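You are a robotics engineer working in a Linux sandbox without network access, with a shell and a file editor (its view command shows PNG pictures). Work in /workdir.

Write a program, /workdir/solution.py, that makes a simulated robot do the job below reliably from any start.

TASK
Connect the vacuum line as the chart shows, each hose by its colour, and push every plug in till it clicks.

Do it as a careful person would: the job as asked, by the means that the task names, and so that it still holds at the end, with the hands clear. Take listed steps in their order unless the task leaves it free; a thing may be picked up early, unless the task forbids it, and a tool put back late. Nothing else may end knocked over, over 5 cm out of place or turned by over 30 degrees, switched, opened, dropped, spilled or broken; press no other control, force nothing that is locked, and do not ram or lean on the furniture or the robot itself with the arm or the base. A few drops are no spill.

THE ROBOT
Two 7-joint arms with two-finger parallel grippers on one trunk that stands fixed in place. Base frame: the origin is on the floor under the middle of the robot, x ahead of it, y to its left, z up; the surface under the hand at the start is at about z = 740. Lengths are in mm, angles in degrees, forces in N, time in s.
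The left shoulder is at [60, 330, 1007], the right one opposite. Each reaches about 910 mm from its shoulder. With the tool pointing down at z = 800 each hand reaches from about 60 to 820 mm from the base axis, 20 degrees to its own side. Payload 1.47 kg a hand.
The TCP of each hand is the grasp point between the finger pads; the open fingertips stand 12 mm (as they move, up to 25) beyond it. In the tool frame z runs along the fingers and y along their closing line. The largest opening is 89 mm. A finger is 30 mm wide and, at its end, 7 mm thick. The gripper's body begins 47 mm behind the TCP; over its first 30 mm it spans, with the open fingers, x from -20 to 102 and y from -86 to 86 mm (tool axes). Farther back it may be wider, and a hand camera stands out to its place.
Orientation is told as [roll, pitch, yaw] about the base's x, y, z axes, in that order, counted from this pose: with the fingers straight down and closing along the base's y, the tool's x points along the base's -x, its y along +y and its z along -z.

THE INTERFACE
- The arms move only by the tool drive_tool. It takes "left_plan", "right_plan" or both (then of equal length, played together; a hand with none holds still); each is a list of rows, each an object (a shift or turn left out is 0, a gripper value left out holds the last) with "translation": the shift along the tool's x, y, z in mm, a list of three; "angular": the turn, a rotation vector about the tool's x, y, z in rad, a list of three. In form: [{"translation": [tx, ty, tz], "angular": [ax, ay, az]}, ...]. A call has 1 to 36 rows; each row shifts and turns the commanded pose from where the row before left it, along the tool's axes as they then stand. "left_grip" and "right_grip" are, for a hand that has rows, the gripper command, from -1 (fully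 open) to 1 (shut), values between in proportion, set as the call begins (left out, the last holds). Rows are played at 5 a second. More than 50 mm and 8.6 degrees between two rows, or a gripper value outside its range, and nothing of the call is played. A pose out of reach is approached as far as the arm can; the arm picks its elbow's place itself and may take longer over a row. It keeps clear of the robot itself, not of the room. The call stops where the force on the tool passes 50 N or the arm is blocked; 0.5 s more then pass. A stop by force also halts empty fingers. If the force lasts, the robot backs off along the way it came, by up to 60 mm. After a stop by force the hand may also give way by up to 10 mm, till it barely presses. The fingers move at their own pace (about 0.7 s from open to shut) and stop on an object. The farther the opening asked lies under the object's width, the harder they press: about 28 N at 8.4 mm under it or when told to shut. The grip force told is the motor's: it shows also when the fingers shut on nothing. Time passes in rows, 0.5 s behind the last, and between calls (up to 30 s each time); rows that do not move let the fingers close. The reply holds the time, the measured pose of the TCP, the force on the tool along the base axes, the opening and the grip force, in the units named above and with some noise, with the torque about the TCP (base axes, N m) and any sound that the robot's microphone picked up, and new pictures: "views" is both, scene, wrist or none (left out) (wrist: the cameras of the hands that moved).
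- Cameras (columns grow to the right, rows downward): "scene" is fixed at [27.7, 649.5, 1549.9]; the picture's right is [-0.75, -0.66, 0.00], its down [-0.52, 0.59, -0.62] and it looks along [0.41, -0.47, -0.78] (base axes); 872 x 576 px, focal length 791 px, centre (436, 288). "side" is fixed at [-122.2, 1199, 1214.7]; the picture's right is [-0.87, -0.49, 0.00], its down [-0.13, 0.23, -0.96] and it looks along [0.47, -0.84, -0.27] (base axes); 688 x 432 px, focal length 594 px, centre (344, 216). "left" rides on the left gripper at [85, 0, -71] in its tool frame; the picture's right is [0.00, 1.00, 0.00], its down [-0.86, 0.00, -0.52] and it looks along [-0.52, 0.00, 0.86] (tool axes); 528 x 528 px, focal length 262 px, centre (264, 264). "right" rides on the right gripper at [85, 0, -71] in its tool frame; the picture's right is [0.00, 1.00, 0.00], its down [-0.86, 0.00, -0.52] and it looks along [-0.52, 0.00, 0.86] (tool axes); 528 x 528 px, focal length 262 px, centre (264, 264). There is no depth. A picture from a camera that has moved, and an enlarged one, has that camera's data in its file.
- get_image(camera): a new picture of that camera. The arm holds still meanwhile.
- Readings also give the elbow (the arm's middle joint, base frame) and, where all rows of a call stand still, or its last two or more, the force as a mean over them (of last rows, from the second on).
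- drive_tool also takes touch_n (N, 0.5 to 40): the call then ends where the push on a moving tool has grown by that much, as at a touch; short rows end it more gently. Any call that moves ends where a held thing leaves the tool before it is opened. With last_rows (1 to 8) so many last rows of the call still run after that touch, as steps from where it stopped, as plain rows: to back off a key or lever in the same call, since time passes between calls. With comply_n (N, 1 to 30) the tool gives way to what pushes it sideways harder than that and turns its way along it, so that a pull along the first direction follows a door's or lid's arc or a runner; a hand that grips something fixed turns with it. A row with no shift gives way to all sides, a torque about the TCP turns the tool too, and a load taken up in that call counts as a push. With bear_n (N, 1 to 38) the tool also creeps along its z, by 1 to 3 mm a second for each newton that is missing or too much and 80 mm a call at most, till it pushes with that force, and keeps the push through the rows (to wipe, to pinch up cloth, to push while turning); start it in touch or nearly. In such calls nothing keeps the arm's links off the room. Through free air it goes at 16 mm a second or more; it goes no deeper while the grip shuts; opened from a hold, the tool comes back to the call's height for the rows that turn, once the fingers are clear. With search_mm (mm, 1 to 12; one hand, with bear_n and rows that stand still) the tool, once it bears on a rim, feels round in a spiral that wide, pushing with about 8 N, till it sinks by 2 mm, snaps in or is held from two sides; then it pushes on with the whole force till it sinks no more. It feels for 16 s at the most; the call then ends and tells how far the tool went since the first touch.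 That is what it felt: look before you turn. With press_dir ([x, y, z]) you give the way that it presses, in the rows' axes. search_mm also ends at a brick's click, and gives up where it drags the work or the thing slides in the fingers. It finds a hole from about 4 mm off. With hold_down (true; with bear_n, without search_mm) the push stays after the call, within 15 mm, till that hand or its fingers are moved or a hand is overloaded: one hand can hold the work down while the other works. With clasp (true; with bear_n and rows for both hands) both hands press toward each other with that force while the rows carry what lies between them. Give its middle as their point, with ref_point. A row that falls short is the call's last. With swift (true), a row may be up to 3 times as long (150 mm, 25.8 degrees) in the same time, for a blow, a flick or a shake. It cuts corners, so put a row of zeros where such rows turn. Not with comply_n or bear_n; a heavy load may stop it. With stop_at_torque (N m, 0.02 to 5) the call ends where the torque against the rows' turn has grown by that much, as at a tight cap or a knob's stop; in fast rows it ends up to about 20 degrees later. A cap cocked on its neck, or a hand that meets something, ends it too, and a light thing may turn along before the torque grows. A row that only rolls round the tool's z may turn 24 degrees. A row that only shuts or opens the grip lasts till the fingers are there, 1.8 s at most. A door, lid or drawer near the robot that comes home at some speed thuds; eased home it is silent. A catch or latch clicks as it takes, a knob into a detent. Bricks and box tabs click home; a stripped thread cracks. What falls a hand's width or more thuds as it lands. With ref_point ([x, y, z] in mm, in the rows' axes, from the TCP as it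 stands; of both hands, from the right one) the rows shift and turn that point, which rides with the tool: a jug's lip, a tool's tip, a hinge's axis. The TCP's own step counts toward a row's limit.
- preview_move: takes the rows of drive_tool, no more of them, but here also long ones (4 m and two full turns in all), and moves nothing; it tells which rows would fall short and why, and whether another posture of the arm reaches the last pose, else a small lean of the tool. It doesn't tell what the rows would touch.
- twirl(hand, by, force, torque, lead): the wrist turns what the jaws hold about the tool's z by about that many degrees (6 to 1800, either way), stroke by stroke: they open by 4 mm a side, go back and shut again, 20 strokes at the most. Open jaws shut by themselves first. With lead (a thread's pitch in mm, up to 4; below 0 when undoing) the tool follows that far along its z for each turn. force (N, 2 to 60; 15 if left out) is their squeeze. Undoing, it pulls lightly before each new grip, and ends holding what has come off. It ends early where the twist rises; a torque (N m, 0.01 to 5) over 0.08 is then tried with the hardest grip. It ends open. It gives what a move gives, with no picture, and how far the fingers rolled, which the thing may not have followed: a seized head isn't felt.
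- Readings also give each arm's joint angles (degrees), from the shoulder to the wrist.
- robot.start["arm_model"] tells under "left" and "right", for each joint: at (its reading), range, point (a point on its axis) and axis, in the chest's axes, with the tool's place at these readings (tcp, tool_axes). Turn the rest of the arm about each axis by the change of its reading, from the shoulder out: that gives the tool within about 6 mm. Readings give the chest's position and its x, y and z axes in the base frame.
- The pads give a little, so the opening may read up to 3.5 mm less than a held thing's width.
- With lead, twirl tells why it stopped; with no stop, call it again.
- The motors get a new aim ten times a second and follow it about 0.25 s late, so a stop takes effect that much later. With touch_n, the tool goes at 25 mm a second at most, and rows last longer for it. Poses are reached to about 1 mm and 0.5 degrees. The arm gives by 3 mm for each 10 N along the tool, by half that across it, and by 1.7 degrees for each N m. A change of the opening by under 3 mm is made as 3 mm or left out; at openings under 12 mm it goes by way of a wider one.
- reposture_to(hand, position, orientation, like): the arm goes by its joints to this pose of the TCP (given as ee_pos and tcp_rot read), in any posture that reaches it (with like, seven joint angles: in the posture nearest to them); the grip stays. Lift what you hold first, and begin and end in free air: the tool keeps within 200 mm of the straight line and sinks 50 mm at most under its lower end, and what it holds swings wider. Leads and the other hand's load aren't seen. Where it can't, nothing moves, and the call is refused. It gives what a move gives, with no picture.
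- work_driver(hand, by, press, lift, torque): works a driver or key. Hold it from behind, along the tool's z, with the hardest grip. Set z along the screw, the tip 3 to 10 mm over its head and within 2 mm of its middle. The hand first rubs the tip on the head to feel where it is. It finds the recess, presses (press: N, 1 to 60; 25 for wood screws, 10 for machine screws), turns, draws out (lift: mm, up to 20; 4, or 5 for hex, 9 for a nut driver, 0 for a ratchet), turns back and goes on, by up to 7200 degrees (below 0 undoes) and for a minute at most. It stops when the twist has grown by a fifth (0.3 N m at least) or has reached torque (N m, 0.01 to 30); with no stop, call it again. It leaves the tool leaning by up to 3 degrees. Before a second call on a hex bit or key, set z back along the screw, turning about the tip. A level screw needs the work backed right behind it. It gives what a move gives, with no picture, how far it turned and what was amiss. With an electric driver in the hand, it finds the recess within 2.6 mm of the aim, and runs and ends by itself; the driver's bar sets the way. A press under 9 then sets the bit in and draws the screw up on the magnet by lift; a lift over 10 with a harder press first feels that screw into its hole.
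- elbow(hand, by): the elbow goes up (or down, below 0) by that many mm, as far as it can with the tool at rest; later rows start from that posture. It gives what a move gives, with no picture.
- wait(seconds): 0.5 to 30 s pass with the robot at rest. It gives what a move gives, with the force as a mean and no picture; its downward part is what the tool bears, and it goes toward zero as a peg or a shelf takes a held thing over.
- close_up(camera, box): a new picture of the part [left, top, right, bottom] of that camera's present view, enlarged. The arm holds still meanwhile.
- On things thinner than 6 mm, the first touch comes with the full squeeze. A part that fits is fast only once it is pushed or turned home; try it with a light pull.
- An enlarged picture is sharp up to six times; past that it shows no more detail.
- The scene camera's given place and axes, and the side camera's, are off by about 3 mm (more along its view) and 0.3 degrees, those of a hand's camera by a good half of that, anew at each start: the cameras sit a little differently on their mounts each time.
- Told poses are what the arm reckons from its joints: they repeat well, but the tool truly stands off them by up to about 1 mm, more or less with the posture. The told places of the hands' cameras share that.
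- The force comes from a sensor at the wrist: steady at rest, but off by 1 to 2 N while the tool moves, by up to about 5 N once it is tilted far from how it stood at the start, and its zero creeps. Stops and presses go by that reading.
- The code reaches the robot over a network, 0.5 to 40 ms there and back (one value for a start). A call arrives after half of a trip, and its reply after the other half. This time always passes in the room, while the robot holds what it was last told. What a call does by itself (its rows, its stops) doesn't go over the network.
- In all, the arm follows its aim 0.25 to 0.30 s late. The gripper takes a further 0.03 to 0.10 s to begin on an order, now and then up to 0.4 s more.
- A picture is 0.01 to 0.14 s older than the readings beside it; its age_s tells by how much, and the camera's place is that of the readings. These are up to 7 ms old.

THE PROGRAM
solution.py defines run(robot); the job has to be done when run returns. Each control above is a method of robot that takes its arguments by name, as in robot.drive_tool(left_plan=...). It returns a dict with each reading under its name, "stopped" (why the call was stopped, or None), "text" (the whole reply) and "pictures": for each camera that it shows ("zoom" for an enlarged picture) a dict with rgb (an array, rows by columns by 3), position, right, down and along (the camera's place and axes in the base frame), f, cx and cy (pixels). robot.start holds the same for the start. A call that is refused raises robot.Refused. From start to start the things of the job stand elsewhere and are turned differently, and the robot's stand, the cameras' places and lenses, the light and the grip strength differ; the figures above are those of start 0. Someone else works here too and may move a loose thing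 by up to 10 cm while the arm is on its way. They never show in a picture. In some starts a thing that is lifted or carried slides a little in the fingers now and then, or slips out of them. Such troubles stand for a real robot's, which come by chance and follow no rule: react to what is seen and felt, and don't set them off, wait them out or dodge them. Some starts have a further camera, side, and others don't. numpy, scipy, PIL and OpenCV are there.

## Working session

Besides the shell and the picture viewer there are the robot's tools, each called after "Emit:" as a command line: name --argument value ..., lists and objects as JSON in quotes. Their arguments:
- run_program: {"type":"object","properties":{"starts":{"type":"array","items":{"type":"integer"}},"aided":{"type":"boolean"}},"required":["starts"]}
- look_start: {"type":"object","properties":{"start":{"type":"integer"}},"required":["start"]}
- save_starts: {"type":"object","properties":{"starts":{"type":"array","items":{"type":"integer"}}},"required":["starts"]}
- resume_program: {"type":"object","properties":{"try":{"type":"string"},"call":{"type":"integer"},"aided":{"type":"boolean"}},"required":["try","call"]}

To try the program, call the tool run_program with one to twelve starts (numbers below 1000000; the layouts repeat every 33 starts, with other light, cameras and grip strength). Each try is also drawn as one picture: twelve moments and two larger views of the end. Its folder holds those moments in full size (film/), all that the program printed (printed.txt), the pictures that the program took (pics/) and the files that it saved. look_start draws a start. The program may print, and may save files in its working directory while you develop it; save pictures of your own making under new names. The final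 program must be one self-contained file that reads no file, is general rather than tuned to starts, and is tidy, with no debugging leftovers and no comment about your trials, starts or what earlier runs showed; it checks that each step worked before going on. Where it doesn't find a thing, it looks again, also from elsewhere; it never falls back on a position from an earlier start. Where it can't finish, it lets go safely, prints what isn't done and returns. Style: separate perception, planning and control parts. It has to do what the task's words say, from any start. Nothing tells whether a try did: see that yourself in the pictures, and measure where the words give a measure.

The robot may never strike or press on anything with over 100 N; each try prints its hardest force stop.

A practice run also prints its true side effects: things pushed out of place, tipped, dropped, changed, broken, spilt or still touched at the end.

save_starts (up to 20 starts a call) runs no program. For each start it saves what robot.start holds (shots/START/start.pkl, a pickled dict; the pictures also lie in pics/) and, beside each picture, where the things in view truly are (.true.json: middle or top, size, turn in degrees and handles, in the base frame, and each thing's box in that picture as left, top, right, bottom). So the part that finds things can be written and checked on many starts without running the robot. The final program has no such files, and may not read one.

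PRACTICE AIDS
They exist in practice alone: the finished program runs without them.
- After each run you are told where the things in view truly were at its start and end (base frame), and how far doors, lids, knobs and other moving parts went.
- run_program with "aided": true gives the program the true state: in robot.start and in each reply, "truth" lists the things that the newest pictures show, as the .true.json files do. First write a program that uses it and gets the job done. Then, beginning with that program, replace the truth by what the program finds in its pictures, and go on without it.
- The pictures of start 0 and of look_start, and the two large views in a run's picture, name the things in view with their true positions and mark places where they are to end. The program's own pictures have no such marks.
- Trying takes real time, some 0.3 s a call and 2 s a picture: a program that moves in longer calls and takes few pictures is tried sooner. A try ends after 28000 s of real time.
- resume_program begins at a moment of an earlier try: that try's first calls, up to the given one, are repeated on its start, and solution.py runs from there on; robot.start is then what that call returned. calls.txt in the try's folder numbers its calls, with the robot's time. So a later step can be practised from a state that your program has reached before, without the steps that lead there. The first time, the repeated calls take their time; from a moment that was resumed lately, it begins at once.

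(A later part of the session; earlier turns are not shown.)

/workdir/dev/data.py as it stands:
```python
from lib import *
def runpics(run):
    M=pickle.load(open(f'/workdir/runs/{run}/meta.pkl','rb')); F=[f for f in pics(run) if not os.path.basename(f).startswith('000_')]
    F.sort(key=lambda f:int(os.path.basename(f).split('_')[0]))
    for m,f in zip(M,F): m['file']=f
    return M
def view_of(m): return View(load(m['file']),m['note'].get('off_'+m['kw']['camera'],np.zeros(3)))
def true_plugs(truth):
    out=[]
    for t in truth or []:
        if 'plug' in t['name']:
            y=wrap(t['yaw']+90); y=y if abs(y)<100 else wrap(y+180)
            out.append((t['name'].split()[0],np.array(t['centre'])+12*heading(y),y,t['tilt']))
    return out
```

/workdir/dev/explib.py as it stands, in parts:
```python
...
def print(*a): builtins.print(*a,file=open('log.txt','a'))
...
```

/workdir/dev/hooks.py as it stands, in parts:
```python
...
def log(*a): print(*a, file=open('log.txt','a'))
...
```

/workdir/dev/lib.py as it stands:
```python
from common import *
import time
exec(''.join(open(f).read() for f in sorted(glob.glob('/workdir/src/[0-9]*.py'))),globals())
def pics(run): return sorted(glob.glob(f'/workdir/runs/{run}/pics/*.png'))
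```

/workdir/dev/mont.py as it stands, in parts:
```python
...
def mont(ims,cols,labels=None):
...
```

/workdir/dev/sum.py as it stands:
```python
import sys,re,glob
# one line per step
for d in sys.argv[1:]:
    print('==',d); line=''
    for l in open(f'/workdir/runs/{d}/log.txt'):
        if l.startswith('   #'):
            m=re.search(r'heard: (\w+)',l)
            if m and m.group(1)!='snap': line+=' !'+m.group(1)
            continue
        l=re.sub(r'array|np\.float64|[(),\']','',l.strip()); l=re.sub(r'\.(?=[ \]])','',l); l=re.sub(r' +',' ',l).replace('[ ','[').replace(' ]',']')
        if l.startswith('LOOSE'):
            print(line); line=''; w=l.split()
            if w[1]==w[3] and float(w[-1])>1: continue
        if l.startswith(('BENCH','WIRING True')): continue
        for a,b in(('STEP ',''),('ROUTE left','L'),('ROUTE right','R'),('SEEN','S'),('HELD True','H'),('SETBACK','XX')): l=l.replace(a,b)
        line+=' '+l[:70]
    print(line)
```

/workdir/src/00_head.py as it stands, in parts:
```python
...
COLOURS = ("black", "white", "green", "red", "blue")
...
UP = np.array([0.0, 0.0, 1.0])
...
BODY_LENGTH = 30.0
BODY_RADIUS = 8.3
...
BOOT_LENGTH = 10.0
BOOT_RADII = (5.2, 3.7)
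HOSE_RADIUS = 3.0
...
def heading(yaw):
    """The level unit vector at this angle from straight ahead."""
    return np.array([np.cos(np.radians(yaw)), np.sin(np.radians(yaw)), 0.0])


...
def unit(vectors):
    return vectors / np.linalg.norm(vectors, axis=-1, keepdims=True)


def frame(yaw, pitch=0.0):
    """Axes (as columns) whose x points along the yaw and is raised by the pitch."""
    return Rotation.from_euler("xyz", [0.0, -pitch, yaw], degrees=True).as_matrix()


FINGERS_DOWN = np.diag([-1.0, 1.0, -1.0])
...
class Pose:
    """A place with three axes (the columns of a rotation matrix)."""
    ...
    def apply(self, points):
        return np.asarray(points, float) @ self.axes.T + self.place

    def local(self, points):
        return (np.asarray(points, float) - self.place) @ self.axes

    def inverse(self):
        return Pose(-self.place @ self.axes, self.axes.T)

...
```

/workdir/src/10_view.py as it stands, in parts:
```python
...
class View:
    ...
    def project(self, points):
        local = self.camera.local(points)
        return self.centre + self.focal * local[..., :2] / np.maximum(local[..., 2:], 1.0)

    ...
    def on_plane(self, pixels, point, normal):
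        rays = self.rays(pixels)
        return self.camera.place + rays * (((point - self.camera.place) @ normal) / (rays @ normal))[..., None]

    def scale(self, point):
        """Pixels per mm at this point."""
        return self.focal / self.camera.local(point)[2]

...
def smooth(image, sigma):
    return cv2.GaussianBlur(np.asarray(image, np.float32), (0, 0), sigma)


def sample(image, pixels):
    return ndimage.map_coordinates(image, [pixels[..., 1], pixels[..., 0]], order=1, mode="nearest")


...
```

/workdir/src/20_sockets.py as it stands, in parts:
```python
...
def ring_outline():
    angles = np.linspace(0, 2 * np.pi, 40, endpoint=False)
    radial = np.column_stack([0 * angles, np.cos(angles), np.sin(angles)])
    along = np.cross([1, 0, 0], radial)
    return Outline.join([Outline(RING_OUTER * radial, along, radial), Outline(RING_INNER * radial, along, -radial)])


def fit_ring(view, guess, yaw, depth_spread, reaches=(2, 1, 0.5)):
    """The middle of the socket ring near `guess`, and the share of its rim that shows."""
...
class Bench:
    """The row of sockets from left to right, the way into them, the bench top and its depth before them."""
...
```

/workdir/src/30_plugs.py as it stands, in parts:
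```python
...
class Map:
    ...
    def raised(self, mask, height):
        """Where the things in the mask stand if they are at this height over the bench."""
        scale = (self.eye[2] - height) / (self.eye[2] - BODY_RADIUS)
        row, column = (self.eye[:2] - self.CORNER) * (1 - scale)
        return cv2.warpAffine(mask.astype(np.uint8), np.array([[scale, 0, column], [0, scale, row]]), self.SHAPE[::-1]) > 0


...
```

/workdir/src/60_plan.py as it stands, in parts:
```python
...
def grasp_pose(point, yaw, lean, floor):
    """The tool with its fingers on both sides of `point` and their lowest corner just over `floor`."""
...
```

```bash
cd /workdir && grep -B2 'PUSH False' runs/009_start5/log.txt | cut -c1-420 | head -12; grep END runs/009_start5/log.txt
```

```text
   #42 t=56.2 dri r push_in [ 756.2 -202.5  807.3] [ 0.1 -8.2  2.8] F [0.4 0.5 0.1] w 16.7 27.7 q [ -25   91   98   64 -100   90 -144] e [ 348 -405 1008]
   #43 t=74.8 dri r push_in [ 777.4 -202.8  806.8] [ 1.7 -7.6  3.1] F [-8.4  2.2 -0.1] w 16.7 27.9 q [ -19   88   94   52  -94   87 -150] e [ 354 -376 1018] the right tool went since the first touch: [6.5, -0.3, 0.3]
PUSH False aim [-0.7 -2.5  0. ] 0.45 went [28.1 -0.7 -0.1] pitch 0
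--
   #111 t=181.7 dri l push_in [729.1 304.8 806.4] [-0.4 -7.9  3.1] F [-0.1  0.  -0.1] w 16.7 27.6 q [ 33  53 -44  81  42  54 163] e [ 296  221 1152]
   #112 t=189.1 dri l push_in [751.5 305.3 808.3] [ 0.4 -4.6  3.6] F [-1.5 -0.2 -0.3] w 16.7 27.8 q [ 27  59 -43  67  40  63 168] e [ 319  239 1123] the left tool went since the first touch: [8.2, -0.2, 1.2] stopped in row 10 (left hand): it sank and bears again, or is held from two sides; the commanded pose is now the measured one
PUSH False aim [-1.5  3.4  0. ] 0.52 went [29.7 -0.3  1.6] pitch 3
--
   #215 t=347.3 dri l push_in [736.  155.9 806.5] [ 0.2 -7.9  3. ] F [-0.1 -0.1 -0.1] w 16.7 28.3 q [ -20   73   71   67  -73   74 -134] e [ 345  382 1074]
   #216 t=361.2 dri l push_in [763.1 158.7 808. ] [-0.9 -0.4  2.1] F [-4.1  0.9  1.2] w 16.7 28.0 q [   1   81   67   27  -65   87 -153] e [ 352  277 1033] left hand out of reach, approached as far as the arm can: row 10 (row 10: the arm is stretched; short by 0.0 mm and 0.0 degrees) the left tool went since the first touch: [11.2, 1.7, 1.5] stopped in row 10 (left hand): it sank and bears again, or is held from two 
PUSH False aim [-1.9  1.5  0. ] 0.5 went [34.2  0.9  1.6] pitch 8
--
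END real 1288
```

```bash
cd /workdir && cat > dev/det.sh <<'E'
#!/bin/bash
# det.sh run from to : compact call log
awk -v a=$2 -v b=$3 '/^   #/{n=substr($1,2)+0} n>=a&&n<=b' /workdir/runs/$1/log.txt | grep -v ' pic[0-9]' | sed -E 's/ +/ /g; s/\[ /[/g; s/ \]/]/g; s/; the commanded pose is now the measured one//; s/\((left|right) hand\)//; s/the force on the tool changed by as much as was asked.*/TOUCH/; s/the (left|right) tool went since the first touch/went/; s/ e \[[^]]*\]//' | cut -c1-${4:-230}
E
chmod +x dev/det.sh; dev/det.sh 009_start0 292 302; echo; dev/det.sh 009_start5 30 50; python3 dev/sum.py 009_start5 | grep -o -E '^ ?.{0,45}[LR] [0-9]+ -?[0-9]+|PUSH .*pitch -?[0-9]+' | paste -s | sed 's/\t /\n/g' | head -20
```

```text
 #292 t=525.6 dri r connect [471.1 0.9 799.] [0.1 -7.9 2.] F [-0.4 0.2 -0.7] w 16.8 27.7 q [39 21 1 121 -10 32 -134]
HELD True (array([-0.2, -0.3, -0.9]), 87) 16.8
 #294 t=526.6 dri r push_in [475. 0.2 799.] [0.1 -8. 1.4] F [-0.1 -0.2 -0.5] w 16.8 27.6 q [39 22 1 120 -10 32 -134]
 #295 t=535.3 dri r push_in [495. 1. 800.1] [-1.1 -5.8 2.1] F [0. 0. -1.2] w 16.8 27.9 q [36 25 3 114 -9 37 -137] went: [6.9, -0.1, 0.5] stopped in row 10 : it sank and bears again, or is held from two sides
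PUSH False aim [-4.4 0.5 0.] 0.81 went [27.8 -1.1 0.8] pitch 2
 #296 t=536.4 dri r connect [492.6 0.9 800.] [-0.7 -6.5 2.] F [-5.3 -1.9 1.6] w 16.8 27.9 q [36 24 3 116 -9 36 -136] stopped in row 3 : TOUCH
SETBACK the plug did not get into its socket
 #297 t=537.7 dri r withdraw [492.7 0.9 800.1] [-0.6 -6.6 2.] F [-0.3 -0.4 0.] w 24.4 0.1 q [36 24 3 116 -9 35 -136]
 #298 t=539.0 dri r withdraw [490.6 1. 856.4] [-0.5 -6.6 2.] F [-0.1 -0.5 -0.2] w 24.4 0.0 q [35 18 4 114 -8 43 -137]
 #299 t=540.4 dri r withdraw [419.6 -1.7 981.3] [-0.6 -6.6 2.] F [-0.1 -0.3 -0.7] w 24.4 0.0 q [37 -1 8 116 -6 60 -135]
 #300 t=541.5 dri r withdraw [419.8 -1.3 981.8] [-0.6 -6.6 2.] F [0.1 -0.4 -0.3] w 88.8 0.0 q [37 0 8 116 -6 60 -135]
 #301 t=542.7 rep r reposture [360.1 -146.2 1032.4] [0. 0. 1.6] F [0.2 -0.3 -0.2] w 88.8 0.1 q [32 -25 0 130 0 75 -150]
 #302 t=544.5 rep l reposture [346.2 313.4 1032.] [0. 0.3 8.8] F [0.1 0.4 -0.1] w 88.8 0.1 q [6 -38 -2 139 -1 79 -167]

 #30 t=36.0 rep r reposture [704.5 -142.5 969.1] [0.1 -0.1 24.2] F [0.4 0.3 -0.2] w 88.7 0.0 q [-10 75 104 46 -89 110 -166]
ROUTE right 8 50
SEEN 1.78 (array([-0.1, 0.5, 1.9]), 1, 90) hold (20.0, 45.0, 8) out 0.0
 #32 t=37.7 dri r descend [678.3 -153.4 887.9] [-0.2 -7.9 23.7] F [0.3 0.5 -0.1] w 28.8 0.1 q [-32 87 104 83 -92 97 -152]
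 #33 t=42.7 dri r descend [677.5 -154.3 782.6] [-0.2 -7.8 23.7] F [0.1 0.5 0.2] w 28.8 0.0 q [-34 95 96 87 -99 89 -151]
 #34 t=44.8 dri r descend [678.1 -154.3 774.9] [0.3 -7.7 23.6] F [0.3 0.3 0.4] w 28.8 0.1 q [-34 96 96 87 -100 89 -152] stopped in row 7 : TOUCH
 #35 t=45.7 dri r take [678.1 -154.3 775.2] [0.3 -7.7 23.6] F [0.6 0. 0.8] w 16.7 28.1 q [-34 96 97 87 -100 89 -152]
HELD True (array([1.1, 0.5, -2.]), 90) 16.7
 #37 t=46.6 dri r connect [678. -154.4 777.4] [0.3 -7.7 23.6] F [0.4 0.4 -0.4] w 16.7 28.0 q [-34 96 97 87 -100 89 -152]
 #38 t=49.4 dri r connect [678. -154.8 830.3] [0.3 -7.8 23.6] F [0. 0.3 -0.3] w 16.7 27.9 q [-33 92 100 86 -96 93 -152]
 #39 t=53.6 dri r connect [748.8 -201. 829.] [0.1 -8.3 3.3] F [0.4 0.7 -0.8] w 16.7 27.7 q [-26 89 99 66 -98 92 -144]
 #40 t=55.1 dri r connect [750.8 -201.1 806.7] [-0.2 -7.8 2.8] F [0.4 0.6 -0.3] w 16.7 27.4 q [-25 91 98 65 -100 91 -144]
HELD True (array([1.2, 0.6, -1.6]), 90) 16.7
 #42 t=56.2 dri r push_in [756.2 -202.5 807.3] [0.1 -8.2 2.8] F [0.4 0.5 0.1] w 16.7 27.7 q [-25 91 98 64 -100 90 -144]
 #43 t=74.8 dri r push_in [777.4 -202.8 806.8] [1.7 -7.6 3.1] F [-8.4 2.2 -0.1] w 16.7 27.9 q [-19 88 94 52 -94 87 -150] went: [6.5, -0.3, 0.3]
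PUSH False aim [-0.7 -2.5 0.] 0.45 went [28.1 -0.7 -0.1] pitch 0
 #44 t=75.8 dri r connect [775.7 -203. 806.6] [1.7 -7.6 3.3] F [-3.8 0.5 -0.4] w 16.7 27.5 q [-20 88 94 53 -93 86 -150] stopped in row 2 : TOUCH
SETBACK the plug did not get into its socket
 #45 t=77.2 dri r withdraw [775.7 -203. 806.7] [1.7 -7.6 3.3] F [0.4 0.4 -0.3] w 24.5 0.0 q [-20 88 94 53 -93 86 -150]
 #46 t=78.6 dri r withdraw [772.2 -205.6 865.3] [1.3 -7.9 2.9] F [0.1 0.6 0.1] w 24.5 0.1 q [-20 83 94 53 -90 90 -150]
 #47 t=80.2 dri r withdraw [698.9 -206.8 989.4] [1.6 -7.9 3.3] F [0.6 0.6 0.2] w 24.5 0.0 q [-31 74 105 70 -83 102 -141]
 #48 t=81.6 dri r withdraw [699. -206.6 989.3] [1.6 -7.8 3.3] F [0.4 0.5 0.] w 88.7 0.1 q [-31 74 105 70 -83 102 -141]
 #49 t=84.2 rep r reposture [633.3 -193.1 1039.5] [0.2 0. 1.6] F [-0.1 0.6 -0.2] w 88.7 0.0 q [2 24 15 75 -6 82 -165]
 0 #29 green [-96 -184] 21 -> 8 R 8 50	PUSH False aim [-0.7 -2.5 0] 0.45 went [28.1 -0.7 -0.1] pitch 0	PUSH True aim [-1.6 2.6 0] 0.52 went [39.4 0 -0.1] pitch 10	PUSH False aim [-1.5 3.4 0] 0.52 went [29.7 -0.3 1.6] pitch 3	PUSH True aim [-1.2 -4.7 0] 0.22 went [36.6 -0.6 0.5] pitch 5	PUSH True aim [-3.4 0.2 0] 0.48 went [39.8 -1 0.8] pitch 6	PUSH False aim [-1.9 1.5 0] 0.5 went [34.2 0.9 1.6] pitch 8	PUSH False aim [-2 -1.9 0] 0.46 went [30.6 -0.9 -0.9] pitch -1	PUSH True aim [-1.3 3.3 0] 0.64 went [38.8 -0.1 0.7] pitch 11	PUSH True aim [-2.2 2.6 0] 0.62 went [41.1 -0.7 0] pitch 11	PUSH False aim [-1.4 1.6 0] 0.52 went [32.8 -1.1 1.8] pitch 6	PUSH False aim [-1.9 1.5 0] 0.57 went [33.3 0.6 1.8] pitch 7	PUSH True aim [-3.3 -1.3 0] 0.42 went [39.3 1.1 1] pitch 5	PUSH False aim [-1.6 1.6 0] 0.64 went [30.6 -0.7 0.6] pitch 3	PUSH False aim [-5.6 -0.4 0] 0.49 went [36.3 -1 1.4] pitch 2
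```

```bash
cd /workdir/dev && python3 - <<'E'
from data import *
ims=[]
for run,ks in(('009_start0',(1,3,13,21)),('009_start5',(1,3,5,7))):
    M=runpics(run); H=[m for m in M if 'check_held' in m['who']]
    fin=sum([true_plugs(m['truth']) for m in M[-4:]],[])
    for k in ks:
        m=H[k]; v=view_of(m); b=Bench(*m['note']['bench']); g=b.sockets[m['note']['socket']]
        ring,share=fit_ring(v,g,b.yaw,.5,(4,2,1,.5)); t=min(fin,key=lambda x:np.linalg.norm(x[1]-g))[1]
        im=v.rgb[...,::-1].astype(np.uint8).copy()
        for c,col in((ring,(0,255,0)),(t,(255,0,255))):
            for u in v.project(ring_outline().points@frame(b.yaw).T+c): cv2.circle(im,np.rint(u).astype(int),1,col,-1)
        print(g,t,v.on_plane(v.project(ring),t,UP),v.on_plane(v.project(ring),t,heading(b.yaw)))
        ims.append(im[60:500,140:390])
cv2.imwrite('/tmp/a.png',mont(ims[:7],7))
E
```

```text
[511.28 305.56 781.84] [513.99 306.42 780.  ] [510.33 306.56 780.  ] [513.98 306.72 778.  ]
[509.96 350.93 781.84] [512.99 352.42 780.  ] [508.58 352.68 780.  ] [512.98 352.88 777.61]
[519.38  47.8  781.84] [520.99  47.42 780.  ] [517.86  48.26 780.  ] [520.96  48.38 778.26]
[520.73   2.33 781.84] [520.99  47.42 780.  ] [519.14   1.37 780.  ] [522.41   1.48 778.23]
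[ 798.91 -198.4   789.64] [ 798.   -199.79  787.  ] [ 803.29 -200.76  787.  ] [ 798.06 -200.94  789.81]
[765.91 415.45 789.64] [771.98 418.63 788.  ] [767.3  418.24 788.  ] [771.98 418.61 785.53]
[772.54 303.28 789.64] [778.98 306.63 788.  ] [773.99 306.91 788.  ] [778.95 307.33 785.36]
[ 806.12 -325.62  789.64] [ 812.98 -330.37  788.  ] [ 808.32 -330.34  788.  ] [ 812.98 -330.22  785.53]
```

View /tmp/a.png

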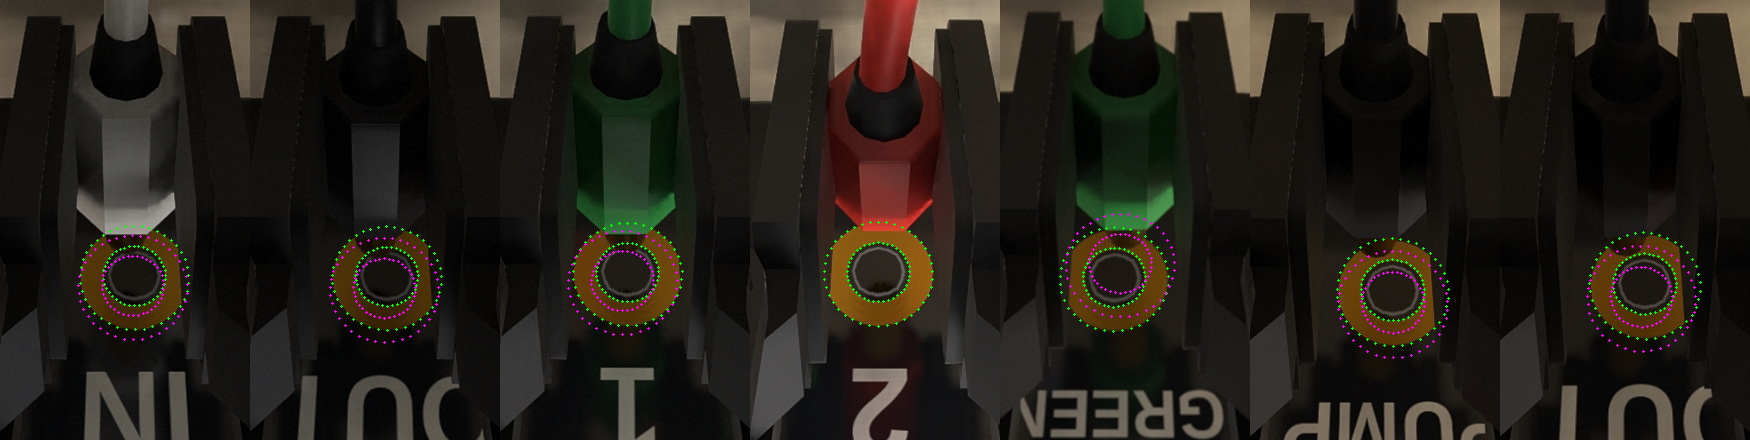

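```bash
cd /workdir
ls runs/006_start0; cut -c1-170 runs/006_start0/log.txt | sed -n 12,44p
```

```text
calls.txt
film
film.png
log.txt
pics
printed.txt
solution.py
rel [-40.   -1.2  -0. ] None -> 23.0 [466.6, 305.3, 796.8] [-0.2, -0.3, 1.7] F [-0.2, 0.0, -0.5] T [0.01, -0.02, -0.01] w 16.4 27.4 [ 103  -36 -101  138  -51   47 -138] [
  truth [([479.0, 305.0, 780.0], -89.0, 91), ([461.0, 201.0, 749.0], -90.0, 90)]
--- plain (1.5, 0)
go [465.  306.7 798. ] [0.  0.  1.8] -> 23.7 [465.5, 307.0, 797.4] [0.2, 0.1, 1.7] F [0.0, -0.1, -0.3] T [0.02, 0.01, -0.01] w 16.4 28.3 [ 103  -36 -100  138  -51   48 -1
go [465.  306.7 798. ] [0.  0.  1.8] -> 24.5 [464.7, 306.3, 798.5] [0.2, 0.0, 1.7] F [0.0, 0.0, -0.3] T [0.0, -0.01, 0.0] w 16.4 27.7 [ 103  -35 -100  138  -51   48 -138]
rel [12.   0.4  0. ] None -> 26.0 [476.6, 306.8, 797.3] [-0.3, -0.1, 2.0] F [-1.6, -1.8, -0.8] T [-0.05, 0.02, -0.08] w 16.4 28.1 [ 105  -37 -102  136  -51   48 -138] []
rel [30.   0.9  0. ] None -> 29.5 [491.3, 306.2, 797.4] [0.0, 1.9, 1.7] F [-34.6, 1.1, 13.9] T [0.0, 0.47, 0.02] w 16.4 28.6 [ 110  -39 -105  131  -50   52 -140] ['heard:
  truth [([502.0, 306.0, 780.0], -88.0, 90), ([461.0, 201.0, 749.0], -89.0, 90)]
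rel [-40.   -1.2  -0. ] None -> 32.1 [467.1, 306.3, 797.2] [-0.2, -0.1, 2.0] F [0.0, 0.1, -0.4] T [0.0, 0.0, -0.01] w 16.8 27.9 [ 103  -36 -101  138  -51   47 -138] ['hea
  truth [([479.0, 306.0, 780.0], -88.0, 91), ([461.0, 201.0, 749.0], -90.0, 90)]
--- plain (2.5, 0)
go [465.  307.7 798. ] [0.  0.  1.8] -> 32.8 [465.2, 309.1, 798.2] [0.2, 0.2, 2.0] F [0.1, 0.1, -0.4] T [-0.01, 0.01, -0.01] w 16.4 28.0 [ 103  -35 -100  138  -50   48 -1
go [465.  307.7 798. ] [0.  0.  1.8] -> 33.6 [465.1, 307.0, 798.1] [-0.3, -0.1, 1.5] F [-0.1, 0.1, -0.3] T [-0.01, -0.02, -0.01] w 16.4 28.5 [ 102  -36 -100  138  -51   4
rel [12.   0.4  0. ] None -> 34.9 [476.7, 307.3, 797.8] [-0.3, -0.1, 1.4] F [-0.5, -0.3, -0.6] T [-0.02, -0.02, -0.02] w 16.4 27.9 [ 105  -36 -102  136  -51   48 -139] []
rel [30.   0.9  0. ] None -> 38.4 [491.2, 306.2, 797.2] [0.1, 1.8, 1.4] F [-33.9, 0.9, 13.8] T [0.02, 0.41, 0.15] w 16.4 27.6 [ 110  -39 -106  131  -50   52 -140] ['heard
  truth [([502.0, 306.0, 780.0], -88.0, 90), ([461.0, 201.0, 749.0], -90.0, 90)]
rel [-40.   -1.2  -0. ] None -> 41.0 [466.8, 307.0, 796.8] [-0.2, -0.1, 1.4] F [0.0, 0.2, -0.3] T [-0.02, 0.0, -0.01] w 16.4 27.7 [ 103  -35 -101  138  -51   47 -139] ['h
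  truth [([478.0, 307.0, 780.0], -89.0, 91), ([461.0, 201.0, 749.0], -90.0, 90)]
--- plain (0, 2.5)
go [465.  305.2 800.5] [0.  0.  1.8] -> 41.7 [465.1, 305.1, 800.2] [0.2, 0.2, 2.0] F [0.1, 0.2, -0.3] T [-0.02, 0.01, -0.01] w 16.4 28.1 [ 103  -35 -100  138  -50   48 -1
go [465.  305.2 800.5] [0.  0.  1.8] -> 42.5 [464.9, 305.1, 801.1] [-0.2, -0.1, 1.9] F [-0.1, 0.0, -0.3] T [0.0, -0.01, -0.01] w 16.4 27.7 [ 102  -35  -99  138  -50   47 
rel [12.   0.4  0. ] None -> 43.8 [475.9, 305.3, 799.4] [-0.2, 0.2, 1.9] F [-3.1, 0.0, -1.8] T [-0.03, 0.08, -0.01] w 16.4 27.5 [ 105  -36 -102  136  -50   48 -139] []
rel [30.   0.9  0. ] None -> 47.3 [491.6, 306.1, 797.3] [0.1, 1.8, 1.8] F [-32.5, 3.3, 8.8] T [0.03, 0.32, 0.01] w 16.4 27.7 [ 111  -38 -106  131  -50   52 -140] ['heard:
  truth [([502.0, 306.0, 780.0], -88.0, 90), ([462.0, 201.0, 749.0], -90.0, 90)]
rel [-40.   -1.2  -0. ] None -> 49.9 [467.4, 305.0, 799.5] [-0.2, -0.1, 1.9] F [0.0, 0.3, -0.4] T [-0.04, 0.0, -0.01] w 16.4 28.3 [ 103  -35 -100  138  -50   47 -139] ['h
  truth [([479.0, 305.0, 782.0], -88.0, 88), ([462.0, 201.0, 749.0], -90.0, 90)]
--- bear (0, 0)
go [465.  305.2 798. ] [0.  0.  1.8] -> 50.6 [464.0, 305.3, 798.4] [0.2, 0.2, 1.4] F [0.0, 0.2, -0.3] T [-0.03, 0.0, 0.0] w 16.4 27.9 [ 103  -35 -100  138  -50   47 -139]
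go [465.  305.2 798. ] [0.  0.  1.8] -> 51.4 [465.6, 305.5, 798.4] [-0.2, -0.1, 2.0] F [-0.1, 0.2, -0.5] T [-0.03, -0.01, -0.01] w 16.4 27.9 [ 103  -35 -100  138  -50   4
rel [0. 0. 0.] None -> 54.9 [492.9, 306.0, 796.9] [0.2, 2.2, 1.8] F [-35.8, 4.5, 14.4] T [0.03, 0.58, 0.03] w 16.4 27.7 [ 111  -39 -106  130  -49   52 -140] ['heard: snap
  truth [([502.0, 306.0, 780.0], -88.0, 90), ([462.0, 201.0, 749.0], -90.0, 90)]
rel [-40.   -1.2  -0. ] None -> 57.4 [469.0, 305.3, 796.2] [-0.2, -0.1, 1.9] F [0.2, 0.2, -0.3] T [-0.02, 0.02, -0.01] w 16.4 28.0 [ 104  -36 -101  138  -51   47 -138] ['
  truth [([479.0, 305.0, 780.0], -88.0, 91), ([462.0, 201.0, 749.0], -90.0, 90)]
```

```bash
cd /workdir/dev && python3 - <<'E'
from data import *
ims=[];L=[]
for run,ks in(('009_start0',(0,2,3,14,20)),('009_start5',(2,3,8,9,12,13,14,15))):
    M=runpics(run); H=[m for m in M if 'check_held' in m['who']]
    for k in ks:
        m=H[k]; im=cv2.imread(m['file'])[40:400,160:370]
        ims.append((255*(im/255.)**.55).astype(np.uint8)); L.append(f"{k} {m['note']['lean']}")
cv2.imwrite('/tmp/a.png',mont(ims,7,L))
E
```

```text
(no output)
```

View /tmp/a.png

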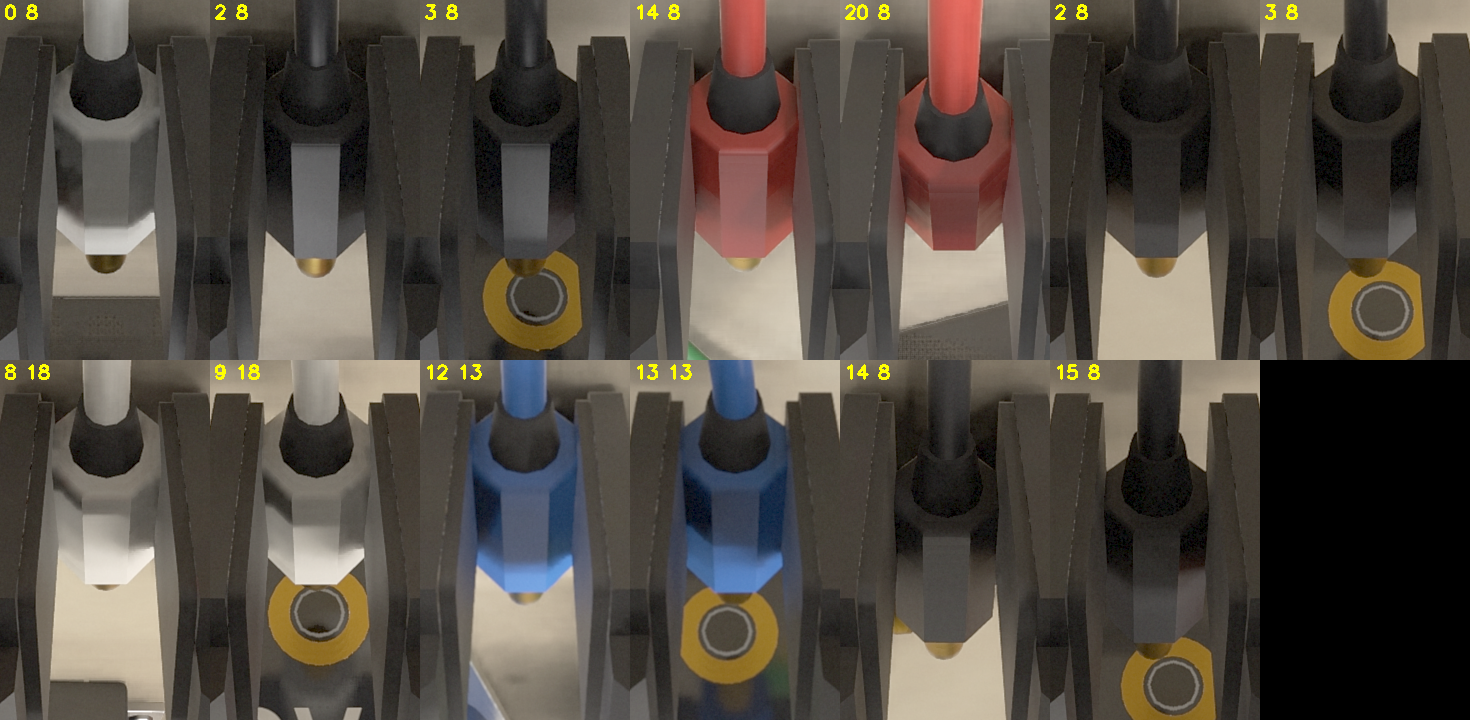

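```bash
cd /workdir && cat > src/35_held.py <<'E'
def plug_edges():
    """The edges of a plug that show from behind and above, in its own frame: points and their directions."""
    def rim(x, radius, angle):
        return np.array([x, radius * np.sin(np.radians(angle)), radius * np.cos(np.radians(angle))])

    corner, rear, end = BODY_RADIUS / np.cos(np.pi / 8), -BODY_LENGTH, -BODY_LENGTH - BOOT_LENGTH
    edges = [(rim(0, corner, angle), rim(0, corner, angle + 45), 12) for angle in (-67.5, -22.5, 22.5)]
    edges += [(rim(rear, corner - 0.3, angle), rim(rear, corner - 0.3, angle + 45), 5)
              for angle in (-157.5, -67.5, -22.5, 22.5, 112.5)]
    edges += [(rim(x, radius, angle), rim(x, radius, angle + 30), count) for angle in range(-90, 90, 30)
              for x, radius, count in ((rear, BOOT_RADII[0], 3), (end, HOSE_RADIUS, 2))]
    edges += [(rim(rear, BOOT_RADII[0], angle), rim(end, BOOT_RADII[1], angle), 5) for angle in (-97, 97)]
    edges += [(rim(rear, corner, angle), rim(0, corner, angle), 5) for angle in (-22.5, 22.5)]
    return (np.concatenate([np.linspace(a, b, 2 * count + 1)[1::2] for a, b, count in edges]),
            np.concatenate([np.tile(unit(b - a), (count, 1)) for a, b, count in edges]))


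def fit_plug_pose(view, expected, reach, spread):
    """The pose of a plug seen from close by, and how well its edges show (0 to 1).

    It is sought within `reach` of the expected pose and thought likely within `spread`;
    both give the shift ahead, to the left and up, and the angle by which the pin is raised.
    """
    image = smooth(np.sqrt(view.rgb + 4), 0.25 * view.scale(expected.place))
    slopes = np.gradient(image, axis=1) + 1j * np.gradient(image, axis=0)
    power = (abs(slopes) ** 2).sum(2)
    grain = (slopes ** 2).sum(2) / (power + 2 * np.sqrt(power * np.median(power)) + 3 * np.median(power))
    points, directions = plug_edges()

    def axes_of(values):
        return expected.axes @ Rotation.from_rotvec(np.outer(values[:, 3], [0, -1, 0]), degrees=True).as_matrix()

    def rate(values, grain):
        axes, places = axes_of(values).transpose(0, 2, 1), expected.apply(values[:, None, :3])
        pixels = view.project(points @ axes + places)
        normals = unit(view.project((points + directions) @ axes + places) - pixels) @ [1j, -1]
        shown = (sample(grain, pixels) * normals.conj() ** 2).real.mean(1)
        return shown, shown - 0.02 * np.log1p(((values / spread) ** 2)).sum(1)

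    steps = np.array([1.0, 0.6, 1.0, 3.0])
    counts = (np.asarray(reach) / steps).astype(int)
    values = steps * np.array(list(product(*(range(-count, count + 1) for count in counts))))
    blur = 0.3 * view.scale(expected.place)
    merit = rate(values, 1.5 * (smooth(grain.real, blur) + 1j * smooth(grain.imag, blur)))[1]
    nudges = np.array(list(product(*((-1, 0, 1) if count else (0,) for count in counts))))
    for kept, share in ((30, 0.4), (8, 0.2), (2, 0.1)):
        values = (values[np.argsort(-merit)[:kept], None] + share * steps * nudges).reshape(-1, 4)
        shown, merit = rate(values, grain)
    best = merit.argmax()
    return Pose(expected.apply(values[best, :3]), axes_of(values)[best]), shown[best]


def fit_held_plug(view, expected):
    return fit_plug_pose(view, expected, reach=(9, 0.7, 6, 33), spread=(3, 1, 1, 10))


E
cd dev && cat > t_held.py <<'E'
from data import *
def tool(m): return Pose(np.array(m['ee_pos'],float),Rotation.from_euler('xyz',m['tcp_rot'],degrees=True).as_matrix()@FINGERS_DOWN)
if __name__=='__main__':
  for run in sys.argv[1:]:
    E=[]
    for m in [m for m in runpics(run) if 'check_held' in m['who']][:24]:
        v=view_of(m); n=m['note']; ex=tool(m)@grasp_pose(np.array([-n['back'],0,0]),0,n['lean'],-BODY_RADIUS).inverse()
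        t=time.time(); P,sc=fit_held_plug(v,ex); t=time.time()-t
        q=min([x for x in true_plugs(m['truth']) if x[0]==COLOURS[n['colour']]],key=lambda x:np.linalg.norm(x[1]-ex.place))
        E.append([n['colour'],sc,*(ex.local(P.place)-ex.local(q[1])),np.degrees(np.arcsin(P.axes[2,0]))-(q[3]-90),q[3]-90])
    E=np.array(E); print(run,round(t,2),E[:,1:].mean(0),E[:,1:].std(0),E[:,1].min(),abs(E[:,2:]).max(0))
E
python3 t_held.py 009_start0 009_start5
```

```text
009_start0 0.37 [ 0.71 -0.68 -0.01 -2.14 -0.85 -2.83] [0.08 1.07 0.38 1.11 0.69 5.73] 0.5414365022735956 [ 2.46  0.97  5.42  1.9  16.  ]
009_start5 0.36 [ 0.69 -0.96  0.04 -1.57 -1.14  0.  ] [0.08 0.93 0.37 0.57 0.62 0.  ] 0.5251775778079668 [2.43 0.74 2.96 2.3  0.  ]
```

```bash
cd /workdir && ls && wc -l src/* && cat dev/build.sh
```

```text
dev
pics
runs
shots
solution.py
src
start0
view
   90 src/00_head.py
  129 src/10_view.py
   85 src/20_sockets.py
   54 src/25_chart.py
  186 src/30_plugs.py
   56 src/35_held.py
   59 src/50_kinematics.py
  217 src/60_plan.py
  116 src/70_control.py
  273 src/80_job.py
 1265 total
#!/bin/bash
cd /workdir; cat src/[0-9]*.py "$@" > solution.py; python3 -c "import ast;ast.parse(open('solution.py').read())"
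```

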